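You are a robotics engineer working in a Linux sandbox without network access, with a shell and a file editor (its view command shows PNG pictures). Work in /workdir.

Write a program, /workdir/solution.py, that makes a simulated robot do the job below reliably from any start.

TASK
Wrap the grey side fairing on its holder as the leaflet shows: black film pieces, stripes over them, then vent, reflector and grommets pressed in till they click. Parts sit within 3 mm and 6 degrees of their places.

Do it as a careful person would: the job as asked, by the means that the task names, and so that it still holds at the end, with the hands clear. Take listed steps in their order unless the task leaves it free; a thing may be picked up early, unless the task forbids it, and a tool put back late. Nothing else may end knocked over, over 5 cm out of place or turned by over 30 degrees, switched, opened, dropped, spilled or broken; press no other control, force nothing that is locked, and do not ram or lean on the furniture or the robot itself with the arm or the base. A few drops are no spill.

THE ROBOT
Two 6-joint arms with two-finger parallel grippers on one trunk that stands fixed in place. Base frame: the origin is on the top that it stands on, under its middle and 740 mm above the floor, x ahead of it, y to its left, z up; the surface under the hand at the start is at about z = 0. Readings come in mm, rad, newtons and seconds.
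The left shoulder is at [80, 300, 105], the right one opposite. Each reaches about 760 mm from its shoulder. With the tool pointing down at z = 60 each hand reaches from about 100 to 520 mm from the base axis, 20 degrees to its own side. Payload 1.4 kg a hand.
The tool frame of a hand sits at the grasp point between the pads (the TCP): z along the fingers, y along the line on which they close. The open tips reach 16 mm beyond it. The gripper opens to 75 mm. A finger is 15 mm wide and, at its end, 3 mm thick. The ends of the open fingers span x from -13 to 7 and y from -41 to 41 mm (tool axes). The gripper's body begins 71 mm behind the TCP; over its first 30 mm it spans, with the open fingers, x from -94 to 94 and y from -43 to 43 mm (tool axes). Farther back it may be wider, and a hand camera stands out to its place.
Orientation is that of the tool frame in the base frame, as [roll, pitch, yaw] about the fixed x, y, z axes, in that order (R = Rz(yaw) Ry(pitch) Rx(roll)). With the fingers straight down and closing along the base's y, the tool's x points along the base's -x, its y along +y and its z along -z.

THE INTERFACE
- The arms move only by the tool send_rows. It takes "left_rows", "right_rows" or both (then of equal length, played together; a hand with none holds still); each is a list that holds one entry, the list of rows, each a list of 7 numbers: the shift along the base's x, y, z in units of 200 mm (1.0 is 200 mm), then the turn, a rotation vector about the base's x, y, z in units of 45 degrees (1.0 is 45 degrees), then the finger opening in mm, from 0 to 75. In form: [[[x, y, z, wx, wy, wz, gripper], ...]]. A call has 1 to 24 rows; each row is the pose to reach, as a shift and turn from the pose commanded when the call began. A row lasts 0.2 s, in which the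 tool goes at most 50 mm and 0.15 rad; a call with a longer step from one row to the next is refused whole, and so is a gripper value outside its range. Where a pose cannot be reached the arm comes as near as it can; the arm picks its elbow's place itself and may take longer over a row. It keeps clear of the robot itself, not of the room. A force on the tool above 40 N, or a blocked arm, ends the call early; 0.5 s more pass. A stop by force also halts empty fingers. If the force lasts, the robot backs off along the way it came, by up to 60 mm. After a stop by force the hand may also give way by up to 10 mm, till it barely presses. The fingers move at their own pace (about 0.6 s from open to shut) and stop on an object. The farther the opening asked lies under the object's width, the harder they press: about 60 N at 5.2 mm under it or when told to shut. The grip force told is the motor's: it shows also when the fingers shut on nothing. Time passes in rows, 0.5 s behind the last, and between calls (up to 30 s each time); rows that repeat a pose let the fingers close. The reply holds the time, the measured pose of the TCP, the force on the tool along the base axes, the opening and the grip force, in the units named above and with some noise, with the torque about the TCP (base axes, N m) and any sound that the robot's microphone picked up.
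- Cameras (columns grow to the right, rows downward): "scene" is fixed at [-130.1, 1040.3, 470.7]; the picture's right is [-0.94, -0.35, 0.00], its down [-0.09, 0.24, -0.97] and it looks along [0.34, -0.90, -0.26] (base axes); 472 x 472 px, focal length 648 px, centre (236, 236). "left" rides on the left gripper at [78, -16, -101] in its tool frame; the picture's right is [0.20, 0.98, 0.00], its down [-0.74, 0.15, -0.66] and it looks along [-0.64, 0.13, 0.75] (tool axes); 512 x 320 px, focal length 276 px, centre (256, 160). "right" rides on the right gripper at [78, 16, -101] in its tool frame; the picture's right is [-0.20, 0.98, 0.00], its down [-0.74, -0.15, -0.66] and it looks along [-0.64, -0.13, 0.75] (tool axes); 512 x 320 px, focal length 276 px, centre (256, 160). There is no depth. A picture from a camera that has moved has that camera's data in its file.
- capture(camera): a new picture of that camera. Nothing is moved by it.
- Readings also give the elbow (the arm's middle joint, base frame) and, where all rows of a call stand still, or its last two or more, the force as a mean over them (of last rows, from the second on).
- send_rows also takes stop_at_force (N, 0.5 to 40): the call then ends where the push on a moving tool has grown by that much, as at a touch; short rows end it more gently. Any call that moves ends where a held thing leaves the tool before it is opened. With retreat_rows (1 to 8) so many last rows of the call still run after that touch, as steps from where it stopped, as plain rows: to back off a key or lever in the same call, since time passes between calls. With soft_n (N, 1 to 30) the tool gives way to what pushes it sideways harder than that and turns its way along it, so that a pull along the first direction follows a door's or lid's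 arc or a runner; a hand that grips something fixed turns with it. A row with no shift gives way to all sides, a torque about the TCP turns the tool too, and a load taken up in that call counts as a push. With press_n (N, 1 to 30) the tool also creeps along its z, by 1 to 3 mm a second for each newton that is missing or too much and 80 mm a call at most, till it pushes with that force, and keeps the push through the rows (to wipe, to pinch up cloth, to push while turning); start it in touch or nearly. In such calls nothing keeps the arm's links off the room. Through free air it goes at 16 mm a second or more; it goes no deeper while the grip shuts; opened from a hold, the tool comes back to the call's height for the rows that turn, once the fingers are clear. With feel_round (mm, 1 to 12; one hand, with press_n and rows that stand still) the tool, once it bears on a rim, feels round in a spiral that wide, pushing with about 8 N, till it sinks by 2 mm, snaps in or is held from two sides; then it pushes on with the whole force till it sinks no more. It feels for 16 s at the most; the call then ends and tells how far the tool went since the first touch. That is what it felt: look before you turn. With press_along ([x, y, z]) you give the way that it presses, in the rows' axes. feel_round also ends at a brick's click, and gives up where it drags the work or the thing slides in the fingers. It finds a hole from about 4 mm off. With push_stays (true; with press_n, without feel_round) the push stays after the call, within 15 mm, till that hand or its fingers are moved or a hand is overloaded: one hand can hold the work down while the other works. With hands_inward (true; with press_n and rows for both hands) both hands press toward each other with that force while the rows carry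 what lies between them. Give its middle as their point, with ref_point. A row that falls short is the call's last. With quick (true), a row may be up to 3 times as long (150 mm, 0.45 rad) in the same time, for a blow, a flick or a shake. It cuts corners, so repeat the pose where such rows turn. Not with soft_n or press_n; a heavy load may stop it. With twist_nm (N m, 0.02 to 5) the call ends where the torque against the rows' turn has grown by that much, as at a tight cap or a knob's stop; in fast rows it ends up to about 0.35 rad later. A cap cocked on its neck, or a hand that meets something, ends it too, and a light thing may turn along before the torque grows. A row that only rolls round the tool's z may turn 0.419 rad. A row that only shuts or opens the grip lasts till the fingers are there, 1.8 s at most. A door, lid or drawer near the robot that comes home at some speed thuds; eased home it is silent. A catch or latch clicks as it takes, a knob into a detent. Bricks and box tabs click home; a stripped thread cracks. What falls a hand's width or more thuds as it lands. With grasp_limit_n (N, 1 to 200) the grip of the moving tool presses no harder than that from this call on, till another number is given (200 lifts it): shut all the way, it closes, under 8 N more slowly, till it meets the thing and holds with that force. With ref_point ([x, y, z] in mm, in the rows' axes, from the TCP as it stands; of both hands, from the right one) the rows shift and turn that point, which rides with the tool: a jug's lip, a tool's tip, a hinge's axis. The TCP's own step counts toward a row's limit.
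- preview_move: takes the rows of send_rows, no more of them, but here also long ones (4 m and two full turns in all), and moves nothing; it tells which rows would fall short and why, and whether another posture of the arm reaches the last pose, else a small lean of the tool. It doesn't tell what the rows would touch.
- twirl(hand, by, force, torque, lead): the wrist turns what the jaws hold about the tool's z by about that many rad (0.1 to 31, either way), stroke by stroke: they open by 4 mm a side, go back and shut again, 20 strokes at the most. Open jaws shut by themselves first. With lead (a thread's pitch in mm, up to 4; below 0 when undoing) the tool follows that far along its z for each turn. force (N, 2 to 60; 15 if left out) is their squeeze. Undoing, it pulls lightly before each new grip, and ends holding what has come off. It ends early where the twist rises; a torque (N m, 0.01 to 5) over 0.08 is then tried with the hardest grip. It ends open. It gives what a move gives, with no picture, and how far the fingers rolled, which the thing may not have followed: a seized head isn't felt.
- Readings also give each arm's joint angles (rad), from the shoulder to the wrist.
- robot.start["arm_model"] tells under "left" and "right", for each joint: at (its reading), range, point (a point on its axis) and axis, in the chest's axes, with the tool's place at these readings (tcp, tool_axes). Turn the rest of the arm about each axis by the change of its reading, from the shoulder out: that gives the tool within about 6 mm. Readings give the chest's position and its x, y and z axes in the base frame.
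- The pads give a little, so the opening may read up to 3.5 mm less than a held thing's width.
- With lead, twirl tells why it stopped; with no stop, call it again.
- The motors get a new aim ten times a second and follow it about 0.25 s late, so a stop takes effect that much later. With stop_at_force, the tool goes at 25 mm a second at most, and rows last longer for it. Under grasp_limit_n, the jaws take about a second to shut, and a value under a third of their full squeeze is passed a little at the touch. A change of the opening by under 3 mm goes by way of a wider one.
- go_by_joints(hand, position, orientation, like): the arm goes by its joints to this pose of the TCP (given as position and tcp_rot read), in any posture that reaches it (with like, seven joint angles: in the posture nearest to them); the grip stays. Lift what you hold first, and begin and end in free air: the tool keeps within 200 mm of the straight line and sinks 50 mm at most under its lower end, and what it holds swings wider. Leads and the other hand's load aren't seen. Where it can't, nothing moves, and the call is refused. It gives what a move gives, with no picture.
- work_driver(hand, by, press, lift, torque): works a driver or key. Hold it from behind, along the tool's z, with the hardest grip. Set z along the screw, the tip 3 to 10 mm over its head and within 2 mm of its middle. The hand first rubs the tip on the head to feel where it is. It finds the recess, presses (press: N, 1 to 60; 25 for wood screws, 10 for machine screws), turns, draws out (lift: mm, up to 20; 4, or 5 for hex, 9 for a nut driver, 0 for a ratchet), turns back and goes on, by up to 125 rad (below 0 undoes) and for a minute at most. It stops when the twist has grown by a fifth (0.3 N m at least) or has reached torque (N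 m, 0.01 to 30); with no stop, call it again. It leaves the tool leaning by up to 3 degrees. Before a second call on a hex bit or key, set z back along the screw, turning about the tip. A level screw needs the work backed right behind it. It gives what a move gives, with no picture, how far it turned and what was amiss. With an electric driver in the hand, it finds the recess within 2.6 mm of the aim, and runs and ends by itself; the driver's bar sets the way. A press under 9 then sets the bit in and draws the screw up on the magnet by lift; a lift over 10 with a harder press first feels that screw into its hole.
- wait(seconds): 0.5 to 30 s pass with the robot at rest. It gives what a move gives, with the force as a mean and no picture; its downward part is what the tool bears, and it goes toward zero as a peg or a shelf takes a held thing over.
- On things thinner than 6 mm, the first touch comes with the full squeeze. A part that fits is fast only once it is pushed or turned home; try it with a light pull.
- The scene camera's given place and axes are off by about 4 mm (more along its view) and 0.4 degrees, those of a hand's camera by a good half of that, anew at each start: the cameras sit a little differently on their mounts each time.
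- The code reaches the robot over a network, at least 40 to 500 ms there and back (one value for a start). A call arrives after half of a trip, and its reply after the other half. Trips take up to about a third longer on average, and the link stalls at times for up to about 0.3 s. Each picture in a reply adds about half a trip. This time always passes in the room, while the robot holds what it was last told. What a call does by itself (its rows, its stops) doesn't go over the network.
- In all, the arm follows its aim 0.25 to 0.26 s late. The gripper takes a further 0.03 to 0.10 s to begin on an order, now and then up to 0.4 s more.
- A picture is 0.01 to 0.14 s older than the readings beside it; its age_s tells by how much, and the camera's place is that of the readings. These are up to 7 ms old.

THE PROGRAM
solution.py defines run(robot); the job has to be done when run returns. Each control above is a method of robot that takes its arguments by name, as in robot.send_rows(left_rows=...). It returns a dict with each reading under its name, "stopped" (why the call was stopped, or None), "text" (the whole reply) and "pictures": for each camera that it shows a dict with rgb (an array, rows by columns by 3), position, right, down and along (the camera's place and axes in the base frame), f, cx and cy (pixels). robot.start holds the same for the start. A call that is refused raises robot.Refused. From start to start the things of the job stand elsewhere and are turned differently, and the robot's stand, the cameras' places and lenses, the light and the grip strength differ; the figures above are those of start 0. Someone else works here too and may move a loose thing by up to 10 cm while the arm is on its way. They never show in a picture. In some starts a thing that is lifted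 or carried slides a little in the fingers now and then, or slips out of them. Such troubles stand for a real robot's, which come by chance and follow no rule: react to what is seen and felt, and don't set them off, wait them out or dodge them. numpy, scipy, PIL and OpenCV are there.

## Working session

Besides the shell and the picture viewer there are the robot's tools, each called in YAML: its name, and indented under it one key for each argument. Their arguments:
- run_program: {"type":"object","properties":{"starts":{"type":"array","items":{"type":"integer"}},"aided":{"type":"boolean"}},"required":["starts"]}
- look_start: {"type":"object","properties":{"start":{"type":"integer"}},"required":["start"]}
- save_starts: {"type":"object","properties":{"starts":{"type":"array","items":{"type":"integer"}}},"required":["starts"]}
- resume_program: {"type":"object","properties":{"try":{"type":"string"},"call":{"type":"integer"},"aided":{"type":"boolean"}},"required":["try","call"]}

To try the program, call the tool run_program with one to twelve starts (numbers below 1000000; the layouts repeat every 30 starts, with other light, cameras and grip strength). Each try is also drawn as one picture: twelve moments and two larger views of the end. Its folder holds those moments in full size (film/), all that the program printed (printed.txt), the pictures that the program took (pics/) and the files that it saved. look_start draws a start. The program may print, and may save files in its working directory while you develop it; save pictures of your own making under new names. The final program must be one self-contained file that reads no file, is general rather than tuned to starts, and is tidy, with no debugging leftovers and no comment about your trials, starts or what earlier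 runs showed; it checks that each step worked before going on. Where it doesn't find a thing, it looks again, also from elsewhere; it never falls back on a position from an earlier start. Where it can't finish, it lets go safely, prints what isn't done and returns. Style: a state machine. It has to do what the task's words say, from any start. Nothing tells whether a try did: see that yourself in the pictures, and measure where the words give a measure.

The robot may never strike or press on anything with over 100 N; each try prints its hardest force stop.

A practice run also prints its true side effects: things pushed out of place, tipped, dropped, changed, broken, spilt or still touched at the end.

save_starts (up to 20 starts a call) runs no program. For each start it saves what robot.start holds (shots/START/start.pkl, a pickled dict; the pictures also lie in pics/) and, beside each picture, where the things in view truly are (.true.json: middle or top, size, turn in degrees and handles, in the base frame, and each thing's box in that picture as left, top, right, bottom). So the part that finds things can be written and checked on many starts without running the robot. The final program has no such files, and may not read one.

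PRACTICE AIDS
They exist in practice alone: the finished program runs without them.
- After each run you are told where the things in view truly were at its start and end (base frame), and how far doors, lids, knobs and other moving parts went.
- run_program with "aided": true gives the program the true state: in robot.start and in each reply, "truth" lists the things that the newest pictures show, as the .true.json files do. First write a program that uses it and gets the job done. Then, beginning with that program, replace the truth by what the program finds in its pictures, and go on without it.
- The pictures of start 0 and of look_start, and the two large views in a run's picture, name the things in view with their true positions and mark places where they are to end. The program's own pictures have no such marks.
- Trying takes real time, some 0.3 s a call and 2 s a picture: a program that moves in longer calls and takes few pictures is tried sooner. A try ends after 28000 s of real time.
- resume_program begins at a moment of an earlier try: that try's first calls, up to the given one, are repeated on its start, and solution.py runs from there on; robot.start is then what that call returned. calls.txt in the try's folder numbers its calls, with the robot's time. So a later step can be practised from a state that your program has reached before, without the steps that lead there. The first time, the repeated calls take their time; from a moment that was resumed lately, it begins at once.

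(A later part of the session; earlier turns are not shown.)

```bash
cd /workdir && cat src/h_film.py
```

```text
# ------------------------------------------------------------------------------ sticking films

PITCHES, ROLLS = grid(deg(np.arange(15, 71, 5)), deg([0, -14, 14]))
PINCH_OPENING = 44
# A film is peeled along this slope (ahead and up, for each mm of its length).
PEEL = vec(0.66, 0, 0.94)
# The fingertips pinch a tab this far before the block's edge, on which it hinges.
HINGE = 8
# A film's far end touches down beyond its place by this share of its length, and trails back.
TRAIL = 0.08
SLANT = 20
PRESS = 6
# The stations of the holding hand.
PINCHING, STARTED, PEELED, RAISED, HANGING, SINKING, LANDED, LOW = range(8)


def pinch_poses(side, skew, pitches, rolls):
    """The tool on a tab, in the film's axes: its pads slope down toward the film by the pitch."""
    return turn(X, rolls) @ turn(Y, pitches) @ turn(Z, skew) @ frame(np.zeros(3), side * Y, X)


def cheapest_chain(costs, change):
    """Picks a column in each row of costs; change[i, j] is the price of going from column i to j."""
    total, choices = costs[0], []
    for row in costs[1:]:
        options = total[:, None] + change
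        choices.append(options.argmin(0))
        total = options.min(0) + row
    chain = [total.argmin()]
    for choice in reversed(choices):
        chain.append(choice[chain[-1]])
    return total.min(), chain[::-1]


class FilmWork:
    """The states that take one film from its liner to the fairing. Each returns the next state."""

    def __init__(self, cell, film):
        self.cell, self.film, self.name = cell, film, film.name
        self.holder = cell.arms[film.hand]
        self.helper = self.holder.other
        self.edge = self.side = self.skew = self.pitches = self.rolls = self.failed_edge = None
        self.aim, self.lying, self.landings = film.target, film.target, 0

    def begin(self):
        return self.approach

    # Planning.

    def height(self, pitch, share=None):
        """How high the tab is held: lowest, or at a share of the way from landed to hanging free."""
        lowest = 4 + 10 * np.sin(pitch)
        landed = max(lowest, 0.22 * self.film.free)
        return lowest if share is None else landed + share * (self.film.droop(pitch)[-1, 2] - landed)

    def over_facet(self, pitch, share=None):
        """How the hold is shifted at that height when the film's far end rests in its place."""
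        film, height = self.film, self.height(pitch, share)
        return vec(film.free * (1 + TRAIL * (share or 0)) - film.droop(pitch, height)[-1, 1], 0, height)

    def stations(self, edge, pitches):
        """The hold on the film at each station, for each pitch.

        A wide film is peeled aslant, beginning at one edge, or it would lift its block.
        """
        film = self.film
        hold = shift(film.hold(edge))
        tab = self.cell.blocks[film.hand] @ film.on_liner @ hold
        slant = edge * deg((20 if film.broad else SLANT * film.wide) + 10 * (self.failed_edge is not None))
        roll = slant * (0.68 if np.allclose(film.hold(1), film.hold(-1), atol=8) else 1.25)
        slope = apply(turn(Z, -slant), PEEL)
        pinch = tab @ shift(HINGE * ((1 - np.cos(pitches))[..., None] * X + np.sin(pitches)[..., None] * Z))
        peel = [tab @ shift(way * slope) @ turn(X, roll) for way in (26, film.free + 12)]
        peel.append(tab @ shift((film.free + 12) * slope + 16 * Z))
        lay = [self.cell.fairing @ self.aim @ hold @ shift([self.over_facet(pitch, share) + up * Z for pitch in pitches])
               for share, up in ((1, 16), (0.5, 0), (0, 0), (None, 0))]
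        return np.array(np.broadcast_arrays(pinch, *peel, *lay))

    def plan(self):
        """Chooses how the tab is pinched, and how the fingers lean at each station."""
        arm = self.holder
        liking = abs(PITCHES - deg(37)) / deg([10, 100, 100, 100, 60, 60, 20, 20])[:, None]
        liking[PINCHING, PITCHES < deg(24)] = np.inf
        liking += vec(2.5, 2, 0.7, 0.2, 0.7, 1.5, 2.5, 1)[:, None] * (ROLLS != 0)
        change = 2 * (PITCHES[:, None] - PITCHES) ** 2 + 2 * (ROLLS[:, None] - ROLLS) ** 2
        best = (np.inf, None)
        for skew, edge, side in itertools.product(deg(sorted(range(-50, 51, 10), key=abs)),
                                                  (1, -1)[:1 + self.film.wide], (1, -1)):
            price = (skew / deg(25)) ** 2 + 0.5 * (edge < 0) + 3 * (edge == self.failed_edge)
            if price > best[0]:
                continue
            tools = self.stations(edge, PITCHES) @ pinch_poses(side, skew, PITCHES, ROLLS)
            costs = liking + arm.strain(tools.reshape(-1, 4, 4), SHUT).reshape(liking.shape)
            for back in (0, 30):
                costs[PINCHING] += arm.strain(tools[PINCHING] @ shift(-back * Z), PINCH_OPENING)
            cost, chain = cheapest_chain(costs, change)
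            if cost + price < best[0]:
                best = cost + price, (edge, side, skew, PITCHES[chain], ROLLS[chain])
        if best[1] is None:
            raise Trouble(f'the {arm.hand} arm cannot bring the {self.name} to its place')
        self.edge, self.side, self.skew, self.pitches, self.rolls = best[1]

    @property
    def grasps(self):
        return pinch_poses(self.side, self.skew, self.pitches, self.rolls)

    def tools(self):
        return self.stations(self.edge, self.pitches).diagonal().transpose(2, 0, 1) @ self.grasps

    def landing(self):
        """Tool poses from hanging to landed, along which the film keeps its natural bend."""
        shares = vec(1, 0.96, 0.88, 0.76, 0.6, 0.4, 0.2, 0)
        pitches, rolls = (np.interp(shares, (0, 0.5, 1), angles[[LANDED, SINKING, HANGING]])
                          for angles in (self.pitches, self.rolls))
        holds = shift(self.film.hold(self.edge) + list(map(self.over_facet, pitches, shares)))
        tools = self.cell.fairing @ self.aim @ holds @ pinch_poses(self.side, self.skew, pitches, rolls)
        return [self.tools()[HANGING], *tools]

    # Taking the film.

    def approach(self):
        """Brings the open fingers before the tab, and makes sure where it is."""
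        arm, cell = self.holder, self.cell
        cell.park(self.helper)
        for _ in range(3):
            self.plan()
            arm.travel(self.tools()[PINCHING] @ shift(-30 * Z), PINCH_OPENING, rest=2)
            fit = fit_block(arm.snap(), cell.blocks[arm.hand], cell.films_on(arm.hand), NEARLY_KNOWN * 2)
            if fit is not None:
                cell.set_block(arm.hand, fit.pose)
                return self.peel
            cell.find_block(arm)
        raise Trouble(f'the {self.name} is not to be seen on its liner')

    def peel(self):
        arm, tools = self.holder, self.tools()
        arm.glide(tools[PINCHING] @ shift(-22 * Z), tools[PINCHING], pace=8, rest=2)
        arm.settle(tools[PINCHING], 1.5)
        arm.set_grip(6)
        arm.set_grip(SHUT)
        way = line_through(tools[:RAISED + 1])
        for part in np.array_split(way, len(way) // 2):
            arm.follow(arm.solve(part), pace=5, in_air=False)
            if norm(arm.lag()) > 40:
                self.failed_edge = self.edge
                arm.glide(tools[PINCHING], pace=4, in_air=False)
                arm.set_grip(PINCH_OPENING)
                arm.glide(tools[PINCHING] @ shift(-30 * Z), pace=8)
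                raise Trouble(f'the {self.name} does not come off its liner')
        view = arm.snap()
        points = apply(self.cell.blocks[arm.hand] @ self.film.on_liner, self.film.spots(5, 4))
        points = points[view.shows(points)]
        if len(points) > 5 and (whiteness(*view.colours(view.project(points))) > 0).mean() < 0.15:
            raise Trouble(f'the {self.name} is still on its liner')
        return self.carry

    def carry(self):
        arm = self.holder
        _, ahead, down = self.film.droop(self.pitches[RAISED]).T
        arm.load = np.c_[apply(inv(self.grasps[RAISED]), np.c_[ahead, 0 * ahead, -down]), np.full(len(ahead), 8)]
        try:
            arm.travel(self.tools()[HANGING], pace=25, rest=4)
        finally:
            arm.load = np.zeros((0, 4))
        return self.land

    # Putting it in its place.

    def land(self):
        """Lays the film's far end on the fairing."""
        arm, way = self.holder, self.landing()
        if not arm.glide(*way, pace=7, rest=2, in_air=False):
            raise Trouble(f'the {self.name} was not laid down')
        self.lying = self.film.target
        self.landings += 1
        return self.align

    def edges(self, station=None):
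        """The film's edges that are near the fairing when the tab is at the station, or let go."""
        edges = Edges.polygon(self.film.outline, self.film.kind, 2)
        if station is None:
            return edges
        height = self.height(self.pitches[station], 0 if station == LANDED else None)
        along, ahead, down = self.film.droop(self.pitches[station], height).T
        x = edges.points[:, 0].copy()
        edges.points[:, 0] = along[-1] - ahead[-1] + np.interp(x, along, ahead)
        edges.points[:, 2] = np.maximum(height - np.interp(x, along, down), 0)
        return edges[(edges.points[:, 2] < 6) & (x > self.film.held + 8)]

    def measure(self, view, edges):
        """Sees where the film lies in the fairing's frame; tells whether it was found."""
        fairing = fit_fairing(view, self.cell.fairing, self.cell.done, reaches=(7, 5, 3, 2, 2))
        if fairing is None:
            return False
        fits = [fit_film(view, edges, fairing.pose @ self.lying @ shift(offset))
                for offset in ((0, 0, 0), (9, 0, 0), (-9, 0, 0), (0, 5, 0), (0, -5, 0))]
        fit = max(filter(None, fits), key=lambda fit: fit.found, default=None)
        if fit:
            self.lying = inv(fairing.pose) @ fit.pose
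        return bool(fit)

    def watch(self, arm, station=None):
        """Measures the film with an arm's camera."""
        target, edges = self.cell.fairing @ self.film.target, self.edges(station)
        points = apply(target, edges.points[::5] + 2 * Z)
        inward = vec(0, -SIDE[arm.hand], 0)
        for aside in (0.3 * X, 0.7 * X, -0.2 * X, 0.3 * X + 0.5 * inward):
            view = arm.look_at(points, 195, 0.35 * inward + aside - target[:3, 2])
            if view is not None and self.measure(view, edges):
                return
        raise Trouble(f'the {self.name} is not to be seen on the fairing')

    def misfit(self):
        """How far the film's worst corner lies from its place."""
        return norm(apply(self.lying, self.film.outline) - apply(self.film.target, self.film.outline)).max()

    def align(self):
        """The helper sees where the film has landed, and the aim is corrected by that."""
        self.watch(self.helper, LANDED)
        if self.misfit() < 1.3 + 0.15 * self.landings:
            return self.tack
        if self.landings > 11:
            raise Trouble(f'the {self.name} does not come to its place')
        wanted = self.film.target @ inv(self.lying) @ self.aim
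        self.lift()
        self.aim = between(self.aim, wanted, 1.0 if self.landings == 1 or self.misfit() > 5 else 0.6)
        self.holder.glide(self.tools()[HANGING], pace=6, rest=4)
        return self.land

    def lift(self):
        """The glue clings where the film has landed, so it is lifted off for a better landing."""
        arm, way = self.holder, self.landing()[::-1]
        if arm.room(arm.solve(np.array(way)), touching=tuple(self.cell.bench.solids)[1:]).min() < 0:
            self.cell.park(self.helper)
        arm.glide(*way, pace=10)

    # Sticking it down.

    def fingertips_on(self, arm, spots):
        """Free tool poses that set the shut fingertips on these spots of the film, or None."""
        lying = self.cell.fairing @ self.lying
        return arm.fingertips_on(apply(lying, spots), lying[:3, 2])

    def dab(self, arm, tools):
        """Presses the film down at each of the tool poses, and stays pressing at the last."""
        normal = (self.cell.fairing @ self.lying)[:3, 2]
        arm.travel(shift(20 * normal) @ tools[0], SHUT)
        arm.glide(shift(10 * normal) @ tools[0], pace=8, rest=1)
        above, touching, pressing = arm.pecks(tools, normal, PRESS)
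        rows = np.stack([above, touching, pressing, pressing, touching, above], 1).reshape(-1, 6)
        if not arm.play(rows[:-2], in_air=False) or -arm.lag() @ normal < 3:
            raise Trouble(f'the {self.name} was not pressed down')

    def lift_off(self, arm, tool):
        normal = (self.cell.fairing @ self.lying)[:3, 2]
        arm.glide(tool, shift(22 * normal) @ tool, pace=10, rest=1)

    def tack(self):
        """The helper pins the film's far end down while the holder lowers the rest and lets go."""
        film, holder = self.film, self.holder
        normal = (self.cell.fairing @ film.target)[:3, 2]
        holder.claim = [holder.solve(self.tools()[LOW])]
        xs = film.length / 2 - np.arange(8, max(0.3 * film.free, 18), 9)
        spots = np.c_[xs, [np.mean(film.span(x)) for x in xs], 0 * xs]
        tools = next((t for n in range(len(xs), 0, -1)
                      if (t := self.fingertips_on(self.helper, spots[:n])) is not None), None)
        holder.claim = []
        if tools is None:
            raise Trouble(f'the {self.helper.hand} arm cannot reach the {self.name}')
        self.dab(self.helper, tools)
        landed, low = self.tools()[LANDED:]
        low = shift(place(holder.tool) - place(landed) + 2 * normal) @ low
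        holder.glide(low, pace=4, rest=1, in_air=False)
        holder.set_grip(AJAR)
        holder.glide(shift(5 * normal) @ low @ shift(-30 * Z), pace=8)
        self.lift_off(self.helper, tools[-1])
        return self.smooth

    def smooth(self):
        """Presses all of the film down, from its far end to its tab."""
        waiting, arm = [self.film.spots(SPACING, 4.5)[::-1]], self.helper
        while waiting:
            spots = waiting.pop(0)
            for arm in (arm, arm.other):
                self.cell.park(arm.other)
                tools = self.fingertips_on(arm, spots)
                if tools is not None:
                    self.dab(arm, tools)
                    self.lift_off(arm, tools[-1])
                    break
            else:
                if len(spots) < 2:
                    raise Trouble(f'neither arm can press the {self.name} down')
                waiting[:0] = np.array_split(spots, 2)
        self.watch(arm)
        self.cell.done[self.name] = self.lying
        return None


SPACING = 11
```

```bash
cd /workdir && cat src/e_robot.py
```

```text
# --------------------------------------------------------------------------------- the robot

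SHUT, AJAR, WIDE = 0, 8, 75
# Solids that only stand for things that may be there.
VAGUE = ('unknown', 'clutter')
DEAD_BAND = deg(0.2)
STIFFNESS = vec(80, 80, 80, 10, 10, 10)
# How far an arm's errors may go: joint zeros, joint sag per N m, and shift and tilt of base and camera.
ERROR_SPREAD = np.r_[deg([1.5, 2, 3, 3, 3, 4]), deg([0.001, 0.3, 0.4, 1, 1.5, 1]),
                     6, 6, 4, deg([0.6, 0.8, 0.001]), 0.01, 0.01, 0.01, deg([0.25] * 3)]


class Trouble(Exception):
    """A step did not work."""


def camera_pose(picture):
    return frame(vec(*picture['position']), vec(*picture['right']), vec(*picture['along']))


def first_that(costs, works, limit=600):
    """Index of the cheapest candidate for which works(indices) is true, or None."""
    order = np.argsort(costs)[:limit]
    order = order[np.isfinite(costs[order])]
    for begin in range(0, len(order), 24):
        batch = order[begin:begin + 24]
        good = works(batch)
        if good.any():
            return batch[good.argmax()]
    return None


def shortest_way(stops, free):
    """Some of the stops, from the first to the second, such that free(a, b) holds for each leg; or None."""
    costs = norm(stops[:, None] - stops) ** 2
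    checked = functools.lru_cache(None)(lambda a, b: free(stops[a], stops[b]))
    for _ in range(150):
        following = dijkstra(costs, indices=1, return_predecessors=True)[1]
        if following[0] < 0:
            break
        chain = [0]
        while chain[-1] != 1:
            chain.append(following[chain[-1]])
        blocked = [(a, b) for a, b in zip(chain, chain[1:]) if not checked(a, b)]
        for a, b in blocked:
            costs[a, b] = costs[b, a] = np.inf
        if not blocked:
            way = [0]
            while way[-1] != 1:
                way.append(next(b for b in chain[::-1] if checked(way[-1], b)))
            return stops[way]
    return None


def gap(centres, radii, others, other_radii):
    """The least distance between two sets of balls, with some allowance."""
    squares = ((centres ** 2).sum(-1)[..., None] + (others ** 2).sum(-1)[..., None, :]
               - 2 * centres @ np.swapaxes(others, -1, -2))
    return (np.sqrt(np.maximum(squares, 0)) - radii[:, None] - other_radii).min((-1, -2)) - 5


class Arm:
    """One arm. Joint angles q are always the motors' readings; tool poses are the true ones."""

    def __init__(self, robot, hand, bench):
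        self.robot, self.hand, self.bench = robot, hand, bench
        self.errors = np.zeros(len(ERROR_SPREAD))
        self.other = None
        self.load, self.claim, self.heard = np.zeros((0, 4)), [], ''
        self.take_in(robot.start)
        self.aim, self.grip = self.tcp, self.opening
        picture = robot.start['pictures'][hand]
        self.told_mount = self.mount = TIP_TO_TCP @ inv(self.tcp) @ camera_pose(picture)
        self.focal, self.wood = picture['f'], WOOD * np.median(picture['rgb'])
        self.random = np.random.default_rng(0)

    def take_in(self, reply):
        self.reply = reply
        self.tcp = shift(reply[self.hand + '_position'])
        self.tcp[:3, :3] = Rotation.from_euler('xyz', reply[self.hand + '_tcp_rot']).as_matrix()
        self.q = joints_for(self.hand, self.tcp @ inv(TIP_TO_TCP))
        self.opening = reply[self.hand + '_opening']
        self.force = vec(*reply[self.hand + '_ft_force'])

    # Where the arm truly is.

    def _bend(self, q, errors):
        return errors[..., :6] + errors[..., 6:12] * gravity_torques(self.hand, q)

    def _base(self, errors):
        foot = shift(shoulder(self.hand) * (1, 1, 0))
        return foot @ nudge(errors[..., 12:18]) @ inv(foot)

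    def links(self, q, errors=None):
        errors = self.errors if errors is None else errors
        base = self._base(errors)
        return [base @ link for link in link_poses(self.hand, q + self._bend(q, errors))]

    def camera(self, q, errors=None):
        errors = self.errors if errors is None else errors
        return self.links(q, errors)[-1] @ nudge(errors[..., 18:]) @ self.mount

    @property
    def tool(self):
        return self.links(self.q)[-1]

    def solve(self, tool):
        q = bent = joints_for(self.hand, inv(self._base(self.errors)) @ tool)
        for _ in range(3):
            q = bent - self._bend(q, self.errors)
        return q

    # What is in the way.

    def balls(self, q, opening, shape=gripper_balls):
        """Centres and radii of balls that cover the arm, the gripper and what it holds."""
        links = self.links(q)
        hand = np.vstack([shape(self.hand, opening), self.load])
        centres = [apply(links[int(link)], centre)[..., None, :]
                   for link, centre in zip(ARM_BALLS[:, 0], ARM_BALLS[:, 1:4])]
        return np.concatenate(centres + [apply(links[-1], hand[:, :3])], -2), np.r_[ARM_BALLS[:, 4], hand[:, 3]]

    def room(self, q, opening=None, touching=(), alone=False):
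        """How far the arm stays from everything but the named things, for each row of q."""
        opening = self.grip if opening is None else opening
        centres, radii = self.balls(q, opening)
        room = (self.bench.distance(centres, touching) - radii).min(-1)
        centres, radii = self.balls(q, opening, gripper_bulk)
        hand = centres[:, WRIST_BALL:], radii[WRIST_BALL:]
        room = np.minimum(room, gap(*hand, centres[:, :3], radii[:3]))
        room = np.minimum(room, gap(*hand, shoulder(self.hand) - np.outer((25, 60), Z), vec(69, 69)))
        if not alone:
            others, sizes = self.other.balls(np.vstack([self.other.q, *self.other.claim]), self.other.opening,
                                             gripper_bulk)
            room = np.minimum(room, gap(centres, radii, others.reshape(-1, 3), np.tile(sizes, len(others))))
        return np.where(joint_room(q) > 0.012, room, -np.inf)

    def choose(self, tools, costs, margin, opening=None, touching=()):
        """The cheapest of these tool poses that is in reach and free, or None."""
        q = self.solve(tools)
        slack = joint_room(q)
        costs = np.where(slack > 0.04, costs + np.maximum(0.2 - slack, 0) * 5, np.inf)
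        best = first_that(costs, lambda i: self.room(q[i], opening, touching) > margin)
        return None if best is None else tools[best]

    def strain(self, tools, opening, touching=()):
        """What speaks against each tool pose when the other arm is away; inf if it is not possible."""
        q = self.solve(tools)
        slack, room = joint_room(q), np.full(len(q), -np.inf)
        fine = slack > 0.03
        if fine.any():
            room[fine] = self.room(q[fine], opening, touching, alone=True)
        return np.where(room > 1, 12 * np.maximum(0.15 - slack, 0) + np.maximum(4 - room, 0) / 3, np.inf)

    def route(self, goal, opening):
        """Joint angles along a free way to the goal."""
        def leg(a, b):
            return a + spaced(a, b, 0.06)[:, None] * (b - a)

        def free(a, b):
            q = leg(a, b)
            from_ends = np.minimum(norm(q - self.q), norm(q - goal))
            return (self.room(q, opening) > np.minimum(least + 40 * from_ends, 12)).all()

        ends = self.room(np.array([self.q, goal]), opening)
        least = min(ends[np.isfinite(ends)], default=0) - 1
        if free(self.q, goal):
            return leg(self.q, goal)
        stops = self.q + self.random.uniform(-0.3, 1.3, (900, 1)).clip(0, 1) * (goal - self.q)
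        stops += self.random.normal(0, 1, stops.shape) * self.random.uniform(0.04, 0.55, (len(stops), 1))
        way = shortest_way(np.vstack([self.q, goal, stops[self.room(stops, opening) > 14]]), free)
        if way is None:
            raise Trouble(f'the {self.hand} arm finds no free way')
        return np.vstack([leg(a, b) for a, b in zip(way, way[1:])])

    # Moving.

    def send(self, tcps, grip, **options):
        """Plays TCP poses as the motors count them; tells whether all of them were played."""
        rows = []
        for a, b in zip([self.aim, *tcps], tcps):
            length = max(norm(place(b) - place(a)) / 48, norm(rotvec(b @ inv(a))) / 0.145)
            rows.extend(between(a, b, spaced([0], [length], 1)))
        for begin in range(0, len(rows), 24):
            part = np.array(rows[begin:begin + 24])
            steps = np.c_[(place(part) - place(self.aim)) / 200, rotvec(part @ inv(self.aim)) / deg(45),
                          np.full(len(part), np.clip(grip, SHUT, WIDE))]
            reply = self.robot.send_rows(**{self.hand + '_rows': [steps.tolist()]}, **options)
            self.take_in(reply)
            self.other.take_in(reply)
            self.aim, self.grip = part[-1], grip
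            self.heard += str(reply.get('heard', ''))
            if reply['stopped'] or 'out of reach' in reply['text']:
                self.aim = self.tcp
                return False
        return True

    def play(self, path, grip=None, in_air=True, **options):
        """Goes through these joint angles, a row for each, leading each joint by its dead band."""
        if joint_room(path).min() < 0:
            raise Trouble(f'a pose is out of reach of the {self.hand} arm')
        lead, previous = self._lead()
        rows = []
        for q in path:
            lead, previous = np.clip(lead + 3 * (q - previous), -DEAD_BAND, DEAD_BAND), q
            rows.append(q + lead)
        tcps = link_poses(self.hand, np.array(rows))[-1] @ TIP_TO_TCP
        done = self.send(tcps, self.grip if grip is None else grip, **options)
        if done and in_air:
            reached = link_poses(self.hand, self.q + lead)[-1] @ TIP_TO_TCP
            self.aim = between(self.aim, reached, 0.5 if norm(place(reached) - place(self.aim)) < 6 else 1.0)
        return done

    def _lead(self):
        """How far the command leads the joints now, and where it means them to be."""
        command = joints_for(self.hand, self.aim @ inv(TIP_TO_TCP))
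        lead = np.clip(command - self.q, -DEAD_BAND, DEAD_BAND)
        return lead, command - lead

    def follow(self, path, pace=40, rest=0, **options):
        """Goes through these joint angles at pace mm a row, and rests for some rows."""
        path = np.vstack([self._lead()[1], path])
        tcps = link_poses(self.hand, path)[-1] @ TIP_TO_TCP
        steps = np.maximum(norm(np.diff(place(tcps), axis=0)) / pace,
                           norm(rotvec(tcps[1:] @ inv(tcps[:-1]))) / min(0.12, pace / 200))
        clock = np.r_[0, np.cumsum(steps + 1e-6)]
        ticks = np.r_[spaced([0], clock[-1:], 1), np.ones(rest)] * clock[-1]
        return self.play(np.stack([np.interp(ticks, clock, angles) for angles in path.T], 1), **options)

    def glide(self, *tools, **options):
        """Goes in straight lines through the tool poses."""
        return self.follow(self.solve(line_through([self.tool, *tools])), **options)

    def travel(self, tool, grip=None, **options):
        """Goes to the tool pose by a free way."""
        widest = max(self.opening, self.grip if grip is None else grip)
        if not self.follow(self.route(self.solve(tool), widest), grip=grip, **options):
            raise Trouble(f'the {self.hand} arm was stopped on its way')

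    def settle(self, tool, within, tries=4):
        """Corrects the tool's place until it is that near to the pose."""
        for _ in range(tries):
            if norm(place(self.tool) - place(tool)) < within:
                break
            self.glide(tool, pace=5, rest=2)

    def set_grip(self, grip, **options):
        self.send([self.aim] * 2, grip, **options)

    # Looking.

    def view_of(self, picture):
        rgb = picture['rgb'].astype(np.float32)
        wood = wood_colour(rgb)
        self.wood = self.wood if wood is None else wood
        q = joints_for(self.hand, camera_pose(picture) @ inv(self.told_mount))
        view = View(rgb, self.wood, self.focal, self.camera(q))
        view.q, view.tool, view.opening = q, self.links(q)[-1], self.opening
        view.cover([apply(view.tool, p) for p in finger_pieces(self.opening) + [corners(*GRIPPER_BODY)]], 5)
        other = self.other
        view.cover([apply(other.tool, p) for p in finger_pieces(other.opening)], 5)
        centres, radii = other.balls(other.q, other.opening)
        ball = unit(corners(-np.ones(3), np.ones(3)))
        ball = 1.1 * np.vstack([ball, np.eye(3), -np.eye(3)])
        view.cover([c + r * ball for c, r in zip(centres, radii) if r > 10], 2)
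        return view

    def snap(self):
        return self.view_of(self.robot.capture(camera=self.hand)['pictures'][self.hand])

    def hides(self, points, eyes):
        """Which points this arm hides from each of the eyes."""
        centres, radii = self.balls(self.q, self.opening)
        sight = (eyes[:, None] - points)[:, :, None]
        off = centres - points[:, None]
        along = np.clip((off * sight).sum(-1) / (sight ** 2).sum(-1), 0, 1)
        return (norm(off - along[..., None] * sight) < radii + 4).any(-1)

    def viewpoint(self, points, distance, toward, grip, wrist=(0, 0), stiffness=0.3):
        """A free tool pose from which the camera, looking about toward, sees the points best."""
        target = points.mean(0)
        away, around = (a[7:] for a in grid(deg([0, 10, 20, 32, 45]), deg(np.arange(0, 360, 45))))
        axes = frame(np.zeros(3), vec(0.3, 0.9, 0.1), toward) @ turn(Z, around) @ turn(X, away)
        eyes = target - distance * axes[:, :3, 2]
        hidden = self.bench.hides(points, eyes[:, None], VAGUE) | self.other.hides(points, eyes)
        which, roll, scale, row = grid(np.flatnonzero(hidden.mean(1) < 0.5), deg(np.arange(0, 360, 15)),
                                       (1, 0.87, 0.75, 1.2), (65, 110))
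        ray = frame(np.zeros(3), X, np.c_[0 * row, row - HEIGHT / 2, 0 * row + self.focal])
        eyes = target + scale[:, None] * (eyes[which] - target)
        cameras = shift(eyes) @ axes[which] @ turn(Z, roll) @ inv(ray)
        blank = View(np.zeros((1, 1, 3)), WOOD, self.focal, self.mount)
        blank.cover(finger_pieces(grip) + [corners(*GRIPPER_BODY)], 10)
        tools = cameras @ inv(self.mount)
        missed = (hidden[which] | ~blank.shows(apply(inv(tools), points), 20)).mean(1)
        q = joints_for(self.hand, tools)
        costs = (8 * missed + away[which] / deg(20) + 6 * abs(scale - 1)
                 + stiffness * (2 * abs(q[:, 4] - wrist[0]) + abs(q[:, 5] - wrist[1])))
        return self.choose(tools, np.where(missed < 0.5, costs, np.inf), 12, grip)

    def look_at(self, points, distance, toward, grip=WIDE, **options):
        """Goes to such a viewpoint and takes a picture; None if there is none."""
        tool = self.viewpoint(points, distance, toward, grip, **options)
        if tool is None:
            return None
        self.travel(tool, grip, rest=2)
        return self.snap()

    # Pressing.

    def fingertips_on(self, points, normal):
        """Free tool poses that set the shut fingertips on these points of a surface, or None."""
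        lean, around, roll = grid(deg([0, 15, 30, 45]), deg(np.arange(0, 360, 30)), deg(np.arange(0, 360, 20)))
        attitude = frame(np.zeros(3), X, -normal) @ turn(Z, around) @ turn(Y, -lean) @ turn(Z, roll)
        outer = points[np.unique(np.r_[points[:, :2].argmin(0), points[:, :2].argmax(0)])]
        q = self.solve(shift(np.vstack([outer + 3 * normal, outer + 22 * normal]))[:, None] @ attitude)
        slack = joint_room(q).min(0)
        costs = lean / deg(15) + 5 * np.maximum(0.3 - slack, 0) + 0.15 * norm(q[0] - self.q)

        def works(chosen):
            room = self.room(q[:, chosen].reshape(-1, 6), SHUT, ('fairing', 'clutter'))
            return room.reshape(len(q), -1).min(0) > 5

        best = first_that(np.where(slack > 0.11, costs, np.inf), works)
        return None if best is None else shift(points) @ attitude[best]

    def push(self, force, rows=3):
        """Pushes with this force on what the tool touches; with no force, just stops pushing."""
        return self.play(np.tile(self.q + self.give(self.q, force), (rows, 1)), in_air=False)

    def give(self, q, force):
        """How far the command must lie beyond the joint angles for the fingertips to exert the force."""
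        links = self.links(q)
        levers = [np.cross(link[..., :3, :3] @ axis, place(links[-1]) - place(link))
                  for link, axis in zip(links, JOINT_AXES)]
        return np.stack(levers, -1).swapaxes(-1, -2) @ force / 1000 / STIFFNESS

    def pecks(self, tools, normal, force):
        """For each tool pose on a surface, the joint angles above it, in touch, and pressing."""
        above, touching = (self.solve(shift(height * normal) @ tools) for height in (8, 2))
        return above, touching, touching + self.give(touching, -force * normal)

    def lag(self):
        """How far the fingertips are held back from where the command would bring them."""
        return place(self.links(self._lead()[1])[-1]) - place(self.tool)


class Bench:
    """What stands on the bench, as far as it is known."""

    def __init__(self):
        self.solids = {'bench': Solid([(0, 0, 1, 0)]), 'pole': Solid.box((-200, -60, 0), (55, 60, 900)),
                       'unknown': Solid([(0, 0, 1, 125)]), 'clutter': Solid([(0, 0, 1, 24)]),
                       'back': Solid([(-0.92, 0, 0.39, -480)])}

    def distance(self, points, but=()):
        return np.min([solid.distance(points) for name, solid in self.solids.items() if name not in but], 0)

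    def hides(self, points, eye, but=()):
        return np.any([solid.hides(points, eye) for name, solid in self.solids.items() if name not in but], 0)

    def blank_out(self, view, level):
        """Covers in the view what stands above the level, and the arms' feet."""
        pixels = np.dstack(np.meshgrid(np.arange(2, WIDTH, 4), np.arange(2, HEIGHT, 4)))
        hidden = self.hides(view.on_level(pixels, level), view.eye, VAGUE)
        view.covered |= cv2.dilate(np.kron(hidden, np.ones((4, 4))).astype(np.uint8), np.ones((5, 5)))
        view.cover([shoulder(hand) + corners((-45, -105, -105), (45, 105, -100)) for hand in SIDE], 3)
        return view

    def set_fairing(self, pose):
        """Enters the fairing and the fixtures round its holder."""
        for name, solid in (('fairing', FAIRING), ('holder', Solid.box((-148, -94, 0), (148, 94, 20))),
                            ('board', Solid.box((-156, 129, 0), (134, 185, 16))),
                            ('back', Solid([(0, -0.87, 0.5, -213)])),
                            ('rack', Solid.box((458, -75, 0), (600, 210, 20))),
                            ('panels', Solid.box((472, -5, 0), (600, 155, 125))),
                            ('rolls', Solid.box((250, 300, 0), (700, 500, 450)))):
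            self.solids[name] = solid.at(pose)

    def set_block(self, hand, pose):
        self.solids[hand + ' block'] = Solid.box((-84, -105, 0), (84, 105, 71)).at(pose)


class Calibration:
    """Finds the errors of both arms, and where the fairing is, from all fits to the fairing."""

    def __init__(self, arms):
        self.arms, self.sightings, self.fairing = arms, {arm: [] for arm in arms}, None

    def add(self, arm, view, fit):
        noise = np.diag(np.r_[[0.6] * 3, [deg(0.2)] * 3] ** 2)
        trust = np.linalg.cholesky(np.linalg.inv(np.linalg.inv(fit.info + 1e-4 * np.eye(6)) + noise)).T
        self.sightings[arm].append((view.q, inv(fit.pose) @ view.camera, trust))
        if self.fairing is None:
            self.fairing = frame(place(fit.pose) * (1, 1, 0), fit.pose[:3, 0], Z)
        for _ in range(3):
            self._improve()

    def _improve(self):
        size = len(ERROR_SPREAD)
        spread = np.r_[ERROR_SPREAD, ERROR_SPREAD, 100, 100, 0.5]
        state = np.r_[self.arms[0].errors, self.arms[1].errors, 0, 0, 0] / spread
        normal, pull = np.eye(len(state)), -state
        for k, arm in enumerate(self.arms):
            if not self.sightings[arm]:
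                continue
            q, seen, trust = map(np.array, zip(*self.sightings[arm]))
            own = np.r_[k * size + np.arange(size), -3, -2, -1]
            trials = (state[own] + 1e-4 * np.eye(size + 4, size + 3, -1))[:, None] * spread[own]
            fairing = self.fairing @ self._slide(trials[..., size:])
            misses = step_of(seen @ inv(arm.camera(q, trials[..., :size])) @ fairing)
            misses = np.einsum('nij,tnj->tni', trust, misses)
            misses = (misses / np.sqrt(1 + norm(misses[0]) / 8)[:, None]).reshape(len(trials), -1)
            slopes = (misses[1:] - misses[0]) / 1e-4
            normal[np.ix_(own, own)] += slopes @ slopes.T
            pull[own] -= slopes @ misses[0]
        state = (state + np.linalg.solve(normal, pull)) * spread
        self.arms[0].errors, self.arms[1].errors = state[:size], state[size:-3]
        self.fairing = self.fairing @ self._slide(state[-3:])

    @staticmethod
    def _slide(step):
        return shift(step * (1, 1, 0)) @ turn(Z, step[..., 2])
```

```bash
cd /workdir && cat src/a_head.py src/b_arm.py src/d_things.py
```

```text
"""Wraps the grey side fairing: four black films, two stripes, then vent, reflector and grommets.

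The job is a state machine (class Job, at the end). Everything is found with the hand cameras by
fitting shape models to edges in the pictures; the fits to the fairing also calibrate the arms.
Lengths are in mm, angles in rad, poses are 4 x 4 matrices in the base frame. A tool pose has
its origin between the fingertips.
"""
import copy
import functools
import itertools

import cv2
import numpy as np
from scipy.optimize import minimize
from scipy.sparse.csgraph import dijkstra
from scipy.spatial.transform import Rotation

# ---------------------------------------------------------------------------------- geometry

X, Y, Z = np.eye(3)
deg = np.radians


def vec(*values):
    return np.array(values, float)


def norm(v):
    return np.linalg.norm(v, axis=-1)


def unit(v):
    return v / np.maximum(norm(v), 1e-9)[..., None]


def shift(p):
    p = np.asarray(p, float)
    pose = np.tile(np.eye(4), p.shape[:-1] + (1, 1))
    pose[..., :3, 3] = p
    return pose


def turn(axis, angle=1.0):
    """Pose(s) turned by angle about axis; without an angle, axis is a rotation vector."""
    w = np.asarray(angle, float)[..., None] * axis
    pose = shift(np.zeros(w.shape))
    pose[..., :3, :3] = Rotation.from_rotvec(w.reshape(-1, 3)).as_matrix().reshape(w.shape + (3,))
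    return pose


def frame(origin, x, z):
    """Pose(s) with this z axis and an x axis as near to x as can be."""
    origin, x, z = np.broadcast_arrays(origin, x, unit(z))
    y = unit(np.cross(z, x))
    pose = shift(origin)
    pose[..., :3, :3] = np.stack([np.cross(y, z), y, z], -1)
    return pose


def place(pose):
    return pose[..., :3, 3]


def rotvec(pose):
    r = pose[..., :3, :3]
    return Rotation.from_matrix(r.reshape(-1, 3, 3)).as_rotvec().reshape(r.shape[:-1])


def inv(pose):
    return np.linalg.inv(pose)


def apply(pose, points):
    """Points, given in the frame of the pose(s), in the frame outside it."""
    moved = points @ np.swapaxes(pose[..., :3, :3], -1, -2)
    return moved + (place(pose) if np.ndim(points) == 1 else place(pose)[..., None, :])


def nudge(step):
    """The small pose with this shift and rotation vector."""
    return shift(step[..., :3]) @ turn(step[..., 3:])


def step_of(pose):
    return np.concatenate([place(pose), rotvec(pose)], -1)


def spaced(a, b, spacing, least=1):
    """Evenly spaced fractions of the way from a to b, without the start."""
    count = max(least, int(np.ceil(norm(np.subtract(b, a)) / spacing)))
    return np.arange(1, count + 1) / count


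def between(a, b, fractions):
    """Poses on the straight way from pose a to pose b."""
    poses = turn(rotvec(b @ inv(a)), fractions) @ a
    poses[..., :3, 3] = place(a) + np.asarray(fractions)[..., None] * (place(b) - place(a))
    return poses


def line_through(poses):
    """Poses close together on the straight lines from the first pose through the others."""
    return np.concatenate([between(a, b, spaced(place(a), place(b), 6, 3)) for a, b in zip(poses, poses[1:])])


def grid(*axes):
    """All combinations of the values, as one flat array for each axis."""
    return [a.ravel() for a in np.meshgrid(*axes, indexing='ij')]


def corners(low, high):
    return np.array(list(itertools.product(*zip(low, high))), float)


def sides(polygon):
    return zip(polygon, np.roll(polygon, -1, 0))


class Solid:
    """A convex body, given by its planes (outward normal, offset)."""

    def __init__(self, planes):
        self.planes = np.asarray(planes, float)

    @classmethod
    def box(cls, low, high):
        return cls(np.c_[np.vstack([np.eye(3), -np.eye(3)]), np.r_[high, np.negative(low)]])

    def at(self, pose):
        normals = self.planes[:, :3] @ pose[:3, :3].T
        return Solid(np.c_[normals, self.planes[:, 3] + normals @ place(pose)])

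    def distance(self, points):
        return (points @ self.planes[:, :3].T - self.planes[:, 3]).max(-1)

    def hides(self, points, eye, slack=0.4):
        """Which points lie behind the body, seen from eye."""
        out = points @ self.planes[:, :3].T - self.planes[:, 3] + slack
        rate = (eye - points) @ self.planes[:, :3].T
        cross = -out / np.where(abs(rate) < 1e-9, 1e-9, rate)
        enter = np.where(rate < 0, cross, 0).max(-1)
        leave = np.where(rate >= 0, cross, 1).min(-1)
        return np.maximum(enter, 0) < np.minimum(leave, 1)


# --------------------------------------------------------------------------- shape of an arm

SIDE = {'left': 1, 'right': -1}
JOINT_AXES = (Z, Y, Y, Y, X, Z)
JOINT_LOW = vec(-2.58, -1.535, 0.40, -1.535, -1.535, -2.059)
JOINT_HIGH = vec(2.58, 2.059, 3.054, 1.535, 1.535, 2.059)
LINKS = np.array([(20, 0, 0), (0, 0, 264.03), (-60.03, 0, 245), (0, 0, 74.04), (0, 0, 0)], float)
WRIST_TO_TIP = vec(44, 0, 182.28)
TIP_TO_TCP = shift([0, 0, -16])
LINK_MASSES = ((1, 1.4, (0, 0, 132)), (2, 1.0, (-30, 0, 122)), (3, 0.45, (0, 0, 37)),
               (4, 0.4, (0, 0, 0)), (5, 0.7, (15, 0, 70)))
# Balls (link, x, y, z, radius) that cover the arm behind the gripper.
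ARM_BALLS = np.array([(1, 0, 0, 90, 48), (1, 0, 0, 150, 48), (1, 0, 0, 210, 52), (2, -15, 0, 0, 68),
                      (2, -60, 0, 50, 52), (2, -60, 0, 105, 44), (2, -60, 0, 155, 42),
                      (2, -60, 0, 200, 42), (3, 0, 0, 0, 50), (3, -62, 0, 66, 54),
                      (5, 0, 0, -5, 40), (5, 0, 0, 28, 38), (5, 0, 0, 60, 38)], float)
WRIST_BALL = 9
# Cuts through a finger of the shut gripper: z, then from where to where it reaches in x and in y.
FINGER = np.array([(0, -6, 5.6, 0.2, 3.1), (-21.3, -24, 5.7, 0.4, 5.4), (-51, -51, 6.3, 2.4, 16.7),
                   (-61, -66, 6, 2, 25), (-68, -90, 6, 0, 28), (-82, -93, 6, 0, 28)])
GRIPPER_BODY = ((-93, -44, -102), (5, 44, -80))


def shoulder(hand):
    return vec(60, 300 * SIDE[hand], 105)


def link_poses(hand, q):
    """Poses of the six links and, last, of the tool, for joint angles q[..., 6]."""
    poses = [shift(shoulder(hand)) @ turn(Z, q[..., 0])]
    for joint in range(1, 6):
        poses.append(poses[-1] @ shift(LINKS[joint - 1]) @ turn(JOINT_AXES[joint], q[..., joint]))
    return poses + [poses[-1] @ shift(WRIST_TO_TIP)]


def joints_for(hand, tool):
    """Joint angles that put the tool at the pose(s); out of reach, the elbow is past its limit."""
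    wrist = apply(tool, -WRIST_TO_TIP) - shoulder(hand)
    swing = np.arctan2(wrist[..., 1], wrist[..., 0])
    m = turn(Z, -swing) @ tool
    pitch = (np.arctan2(m[..., 0, 2], m[..., 2, 2]) + 1) % (2 * np.pi) - 1
    out = norm(wrist[..., :2]) - LINKS[0, 0] - LINKS[3, 2] * np.sin(pitch)
    up = wrist[..., 2] - LINKS[3, 2] * np.cos(pitch)
    upper, fore = norm(LINKS[1:3])
    bend = np.arccos(np.clip((out ** 2 + up ** 2 - upper ** 2 - fore ** 2) / (2 * upper * fore), -1, 1))
    lift = np.arctan2(out, up) - np.arctan2(fore * np.sin(bend), upper + fore * np.cos(bend))
    elbow = bend - np.arctan2(LINKS[2, 0], LINKS[2, 2])
    return np.stack([swing, lift, elbow, pitch - lift - elbow, np.arcsin(np.clip(-m[..., 1, 2], -1, 1)),
                     np.arctan2(m[..., 1, 0], m[..., 1, 1])], -1)


def joint_room(q):
    return np.minimum(q - JOINT_LOW, JOINT_HIGH - q).min(-1)


def gravity_torques(hand, q):
    poses = link_poses(hand, q)
    torques = np.zeros(q.shape)
    for link, mass, centre in LINK_MASSES:
        centre = apply(poses[link], vec(*centre))
        for joint in range(1, link + 1):
            moment = np.cross(centre - place(poses[joint]), -9.81e-3 * mass * Z)
            torques[..., joint] += (moment * (poses[joint][..., :3, :3] @ JOINT_AXES[joint])).sum(-1)
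    return torques


def finger_pieces(opening):
    """Convex pieces (their corners, tool frame) of both fingers, from the tips back."""
    pieces = []
    for sign in (1, -1):
        rings = [[(x, sign * (opening / 2 + y), z) for x in (x0, x1) for y in (y0, y1)]
                 for z, x0, x1, y0, y1 in FINGER]
        pieces += [np.array(a + b) for a, b in zip(rings, rings[1:])]
    return pieces


def gripper_balls(hand, opening):
    """Balls (x, y, z, radius; tool frame) on the gripper, with more room the farther from the tips."""
    balls = []
    for z in (0, -4, -9, -16, -25, -36, -48, -60, -68, -80):
        x0, x1, y0, y1 = (np.interp(-z, -FINGER[:, 0], column) for column in FINGER.T[1:])
        for x in np.linspace(x0, x1, 2 + int((x1 - x0) / 24)):
            balls += [(x, sign * (opening / 2 + y), z, -0.07 * z) for sign in (1, -1) for y in (y0, y1)]
    balls += [(x, y, -92, 16) for x in (-86, -57, -29, 0) for y in (-36, 0, 36)]
    side = SIDE[hand]
    return np.array(balls + [(81, -16 * side, -122, 24), (45, -12 * side, -126, 14), (10, -6 * side, -128, 14)])


def gripper_bulk(hand, opening):
    """Coarser balls on the gripper, as wide as the robot's guard against meeting itself takes it."""
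    return np.array([(-48, 0, -72, 73), (81, -17 * SIDE[hand], -126, 34), (35, -10 * SIDE[hand], -126, 16)]
                    + [(x, sign * opening / 2, z, r) for x, z, r in ((0, -6, 5), (-8, -22, 15)) for sign in (1, -1)])


# ---------------------------------------------------------------------- shapes of the things

# The fairing's frame: x from nose to tail, y away from the robot, z up from the bench.
TOP = np.array([(-58.6, -13.9, 42), (43.2, -13.9, 42), (43.2, 19.8, 42), (-58.6, 19.8, 42)])
RIM = np.array([(-136.2, 9.4, 25.0), (-95.9, -38.0, 33.8), (-86.4, -49.3, 30.0), (39.6, -57.1, 27.3),
                (74.8, -39.0, 33.5), (105.5, -23.2, 25.2), (95.2, 42.8, 28.0), (77.1, 45.2, 32.9),
                (-40.5, 61.1, 27.2), (-85.9, 36.5, 36.0)])
FOOT = RIM[[0, 2, 3, 5, 6, 8]] * (1, 1, 0) + (0, 0, 13)
FACETS = {'near': np.vstack([TOP[0], RIM[1:5], TOP[1]]), 'tail': np.vstack([TOP[1], RIM[4:8], TOP[2]]),
          'far': np.vstack([TOP[2], RIM[7:], TOP[3]]), 'nose': np.vstack([TOP[3], RIM[9], RIM[:2], TOP[0]])}
SLOT = np.array([(-50.4, -3.2, 42), (7.5, -7.2, 42), (7.5, 12.7, 42), (-50.4, 8.7, 42)])
REFLECTOR_HOLE = vec(27.35, 2.77, 42)
LUG_HOLES = np.array([(29.4, 68.3, 24.1), (122.05, 10.5, 24.1), (-52.4, -68.0, 24.1)])
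TRAY = np.array([(-1, -1, 0), (1, -1, 0), (1, 1, 0), (-1, 1, 0)]) * (148, 94, 0) + (0, 0, 20)


def plane_through(polygon):
    normal = unit(np.cross(polygon, np.roll(polygon, -1, 0)).sum(0))
    return np.r_[normal, normal @ polygon.mean(0)]


def wall(a, b):
    normal = unit(np.cross(b - a, Z))
    return np.r_[normal, normal @ a]


def inset(polygon, margin):
    walls = np.array([wall(a, b) for a, b in sides(polygon)])
    return np.array([np.r_[np.linalg.solve([u[:2], v[:2]], [u[3] - margin, v[3] - margin]), 0]
                     for u, v in zip(np.roll(walls, 1, 0), walls)])


FAIRING = Solid([plane_through(face) for face in (TOP, *FACETS.values())] + [wall(a, b) for a, b in sides(FOOT)])


# A film that juts out this far begins to hang down.
BENDING_LENGTH = 48


class Film:
    """A film piece. Its frame lies in its middle, with x pointing away from the tab.

    target is its place on the fairing, on_liner its place on its hand's liner block, and held is
    the x to which the fingertips reach on its tab.
    """

    def __init__(self, name, hand, facet, lane, kind=DARK, stripe=None):
        self.name, self.hand, self.facet, self.kind = name, hand, facet, kind
        plane = plane_through(FACETS[facet])
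        self.target = frame(FACETS[facet].mean(0), SIDE[hand] * X, plane[:3])
        if stripe is None:
            outline = inset(apply(inv(self.target), FACETS[facet]) * (1, 1, 0), 1.5)
            middle = (outline.min(0) + outline.max(0)) / 2
            self.outline, self.target = outline - middle, self.target @ shift(middle)
        else:
            x, y, length, slant = stripe
            self.target[:3, 3] = x, y, (plane[3] - plane[:2] @ (x, y)) / plane[2]
            self.outline = np.array([(u * (length - abs(slant)) / 2 + v * slant / 2, 6 * v, 0)
                                     for u, v in ((-1, -1), (1, -1), (1, 1), (-1, 1))])
        self.length = np.ptp(self.outline[:, 0])
        self.on_liner = shift([self.length / 2 - 108, lane, 70.5])
        self.held, self.free = 16 - self.length / 2, self.length - 16
        self.wide, self.broad = stripe is None, np.ptp(self.outline[:, 1]) > 55

    def span(self, x):
        """From where to where in y the film reaches at x."""
        ys = [a[1] + (b[1] - a[1]) * (x - a[0]) / (b[0] - a[0]) for a, b in sides(self.outline)
              if (a[0] - x) * (b[0] - x) < 0]
        return min(ys), max(ys)

    def hold(self, edge):
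        """Where the tab is pinched: in its middle, or near its edge (+1 or -1 in y) if it is wide."""
        low, high = self.span(self.held - 4)
        return vec(self.held, (low + high) / 2 + edge * max((high - low) / 2 - 13.5, 0), 0)

    @functools.lru_cache(None)
    def droop(self, pitch, height=np.inf):
        """The film's line when its tab is held at this pitch and height over a surface.

        Each row tells of one point: its x on the film, and how far it is ahead of and below the hold.
        """
        ends = np.linspace(-0.5, 0.5, max(4, round(self.length / 23.5) + 1)) * self.length
        link = ends[1] - ends[0]
        widths, hinges = (vec(*(np.ptp(self.span(x)) for x in xs)) for xs in (ends[1:] - link / 2, ends[1:-1] + 0.01))
        ends[0] = self.held

        def line(bends):
            slopes = pitch + np.r_[0, np.cumsum(bends)]
            return np.cumsum(np.c_[np.cos(slopes), np.sin(slopes)] * np.diff(ends)[:, None], 0)

        def energy(bends):
            down = line(bends)[:, 1]
            return ((BENDING_LENGTH / link) ** 3 * hinges @ bends ** 2 - widths[1:] @ (down[1:] + down[:-1]) / link
                    + 10 * (np.maximum(down - height, 0) ** 2).sum())

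        flat = np.r_[-pitch, np.zeros(len(hinges) - 1)]
        return np.c_[ends, np.vstack([(0, 0), line(minimize(energy, flat).x)])]

    def spots(self, spacing, margin):
        """Points all over the film, row after row from the tab on."""
        ends = vec(margin - self.length / 2), vec(self.length / 2 - margin)
        points = []
        for k, x in enumerate(ends[0] + np.r_[0, spaced(*ends, spacing)] * (ends[1] - ends[0])):
            low, high = self.span(x)
            half = max((high - low) / 2 - margin, 0)
            ys = (low + high) / 2 + (np.linspace(-half, half, 1 + int(np.ceil(2 * half / spacing))) if half > 3 else 0)
            points += [(x, y, 0) for y in np.atleast_1d(ys)[::(-1) ** k]]
        return np.array(points)


FILMS = [Film('long film', 'right', 'near', 74.2),
         Film('tapered film', 'left', 'far', -74.2),
         Film('pointed film', 'left', 'nose', 8.2),
         Film('short film', 'right', 'tail', -5.9),
         Film('red stripe', 'left', 'far', 84.5, RED, (-5.1, 33.0, 80, -10)),
         Film('teal stripe', 'right', 'near', -84.4, TEAL, (-10.6, -27.15, 102, 10))]

# A liner block's frame: x from the edge with the tabs to the back, z up from the bench.
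LINER = np.array([(-1, -1, 0), (1, -1, 0), (1, 1, 0), (-1, 1, 0)]) * (82.3, 102.5, 0) + (0, 0, 70)


def lathe(*rings):
    """The corners of a round convex body with these (radius, z) rings."""
    circle = apply(turn(Z, np.arange(20) * np.pi / 10), X)
    return np.vstack([radius * circle + z * Z for radius, z in rings])


def slab(*corner_pairs):
    """The corners of a convex body: each (x, y, z) and its mirror image in y."""
    return np.vstack([corner_pairs, np.multiply(corner_pairs, (1, -1, 1))])


class Part:
    """A kind of press-in part. Its frame lies under its head, with the peg along -z.

    The first of its convex pieces is the one that the pads hold, at the height grip_at.
    """

    def __init__(self, name, pieces, places, grip_at, lens=False, bore=0):
        self.name, self.pieces, self.places, self.grip_at = name, pieces, places, grip_at
        self.lens, self.bore = lens, bore
        points = np.vstack(pieces)
        self.low, self.high = points.min(0), points.max(0)
        self.middle, self.radius = (self.low + self.high) / 2, norm(self.high - self.low) / 2
        self.points, self.depth = points, -self.low[2]
        self.round = self.high[0] < 1.2 * self.high[1]
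        if self.round:
            tilts = [(heading, tilt, 0) for tilt in range(0, 181, 18)
                     for heading in 360 * spaced([0], [360 * np.sin(deg(tilt))], 18)]
        else:
            tilts = itertools.product(range(0, 360, 10), [0], range(0, 360, 30))
        self.attitudes = np.array([turn(Z, a) @ turn(Y, b) @ turn(X, c) for a, b, c in deg(list(tilts))])

    def edges(self, view, pose):
        edges = Edges.outline(self.pieces, [DARK] * len(self.pieces), view, pose)
        sight = unit(apply(inv(pose), view.eye))[2]
        if self.lens and sight > 0:
            return Edges.join([edges[edges.points[:, 2] < 6.3], Edges.outline(self.pieces[-1:], [ORANGE], view, pose)])
        if self.bore and abs(sight) > 0.5:
            return Edges.join([edges, Edges.circle((self.high if sight > 0 else self.low) * Z, self.bore, DARK, 10)])
        return edges


LOUVRES = [slab((x - 3, w, 2.1), (x + 3, w, 2.1), (x + 1.4, w, 11.9), (x + 2.1, w, 11.9))
           for x, w in np.linspace((-24.2, 5.6), (23.8, 9.2), 7)]
VENT = Part('vent', [*np.roll(LOUVRES, 4, 0),
    slab((-32.4, 9.6, 0), (-32.4, 9.6, 2.1), (32.4, 13.9, 0), (32.4, 13.9, 2.1)),
    slab((-28, 5.3, 0), (-28, 5.3, -7), (28, 9.3, 0), (28, 9.3, -7))], {'vent': SLOT.mean(0)}, 7)
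REFLECTOR = Part('reflector', [lathe((11.9, 0), (11.9, 6.3)), lathe((3, 0), (3, -9)),
                               lathe((11.1, 6.4), (11.1, 9), (9, 11))], {'reflector': REFLECTOR_HOLE}, 3.5, lens=True)
GROMMET = Part('grommet', [lathe((9.3, 0), (9.3, 8.4), (8, 9.6)), lathe((5.5, 0), (5.5, -6.2), (4.3, -7.4))],
               {f'grommet {k + 1}': hole for k, hole in enumerate(LUG_HOLES)}, 4.5, bore=2.5)
PARTS = [VENT, REFLECTOR, GROMMET]
```

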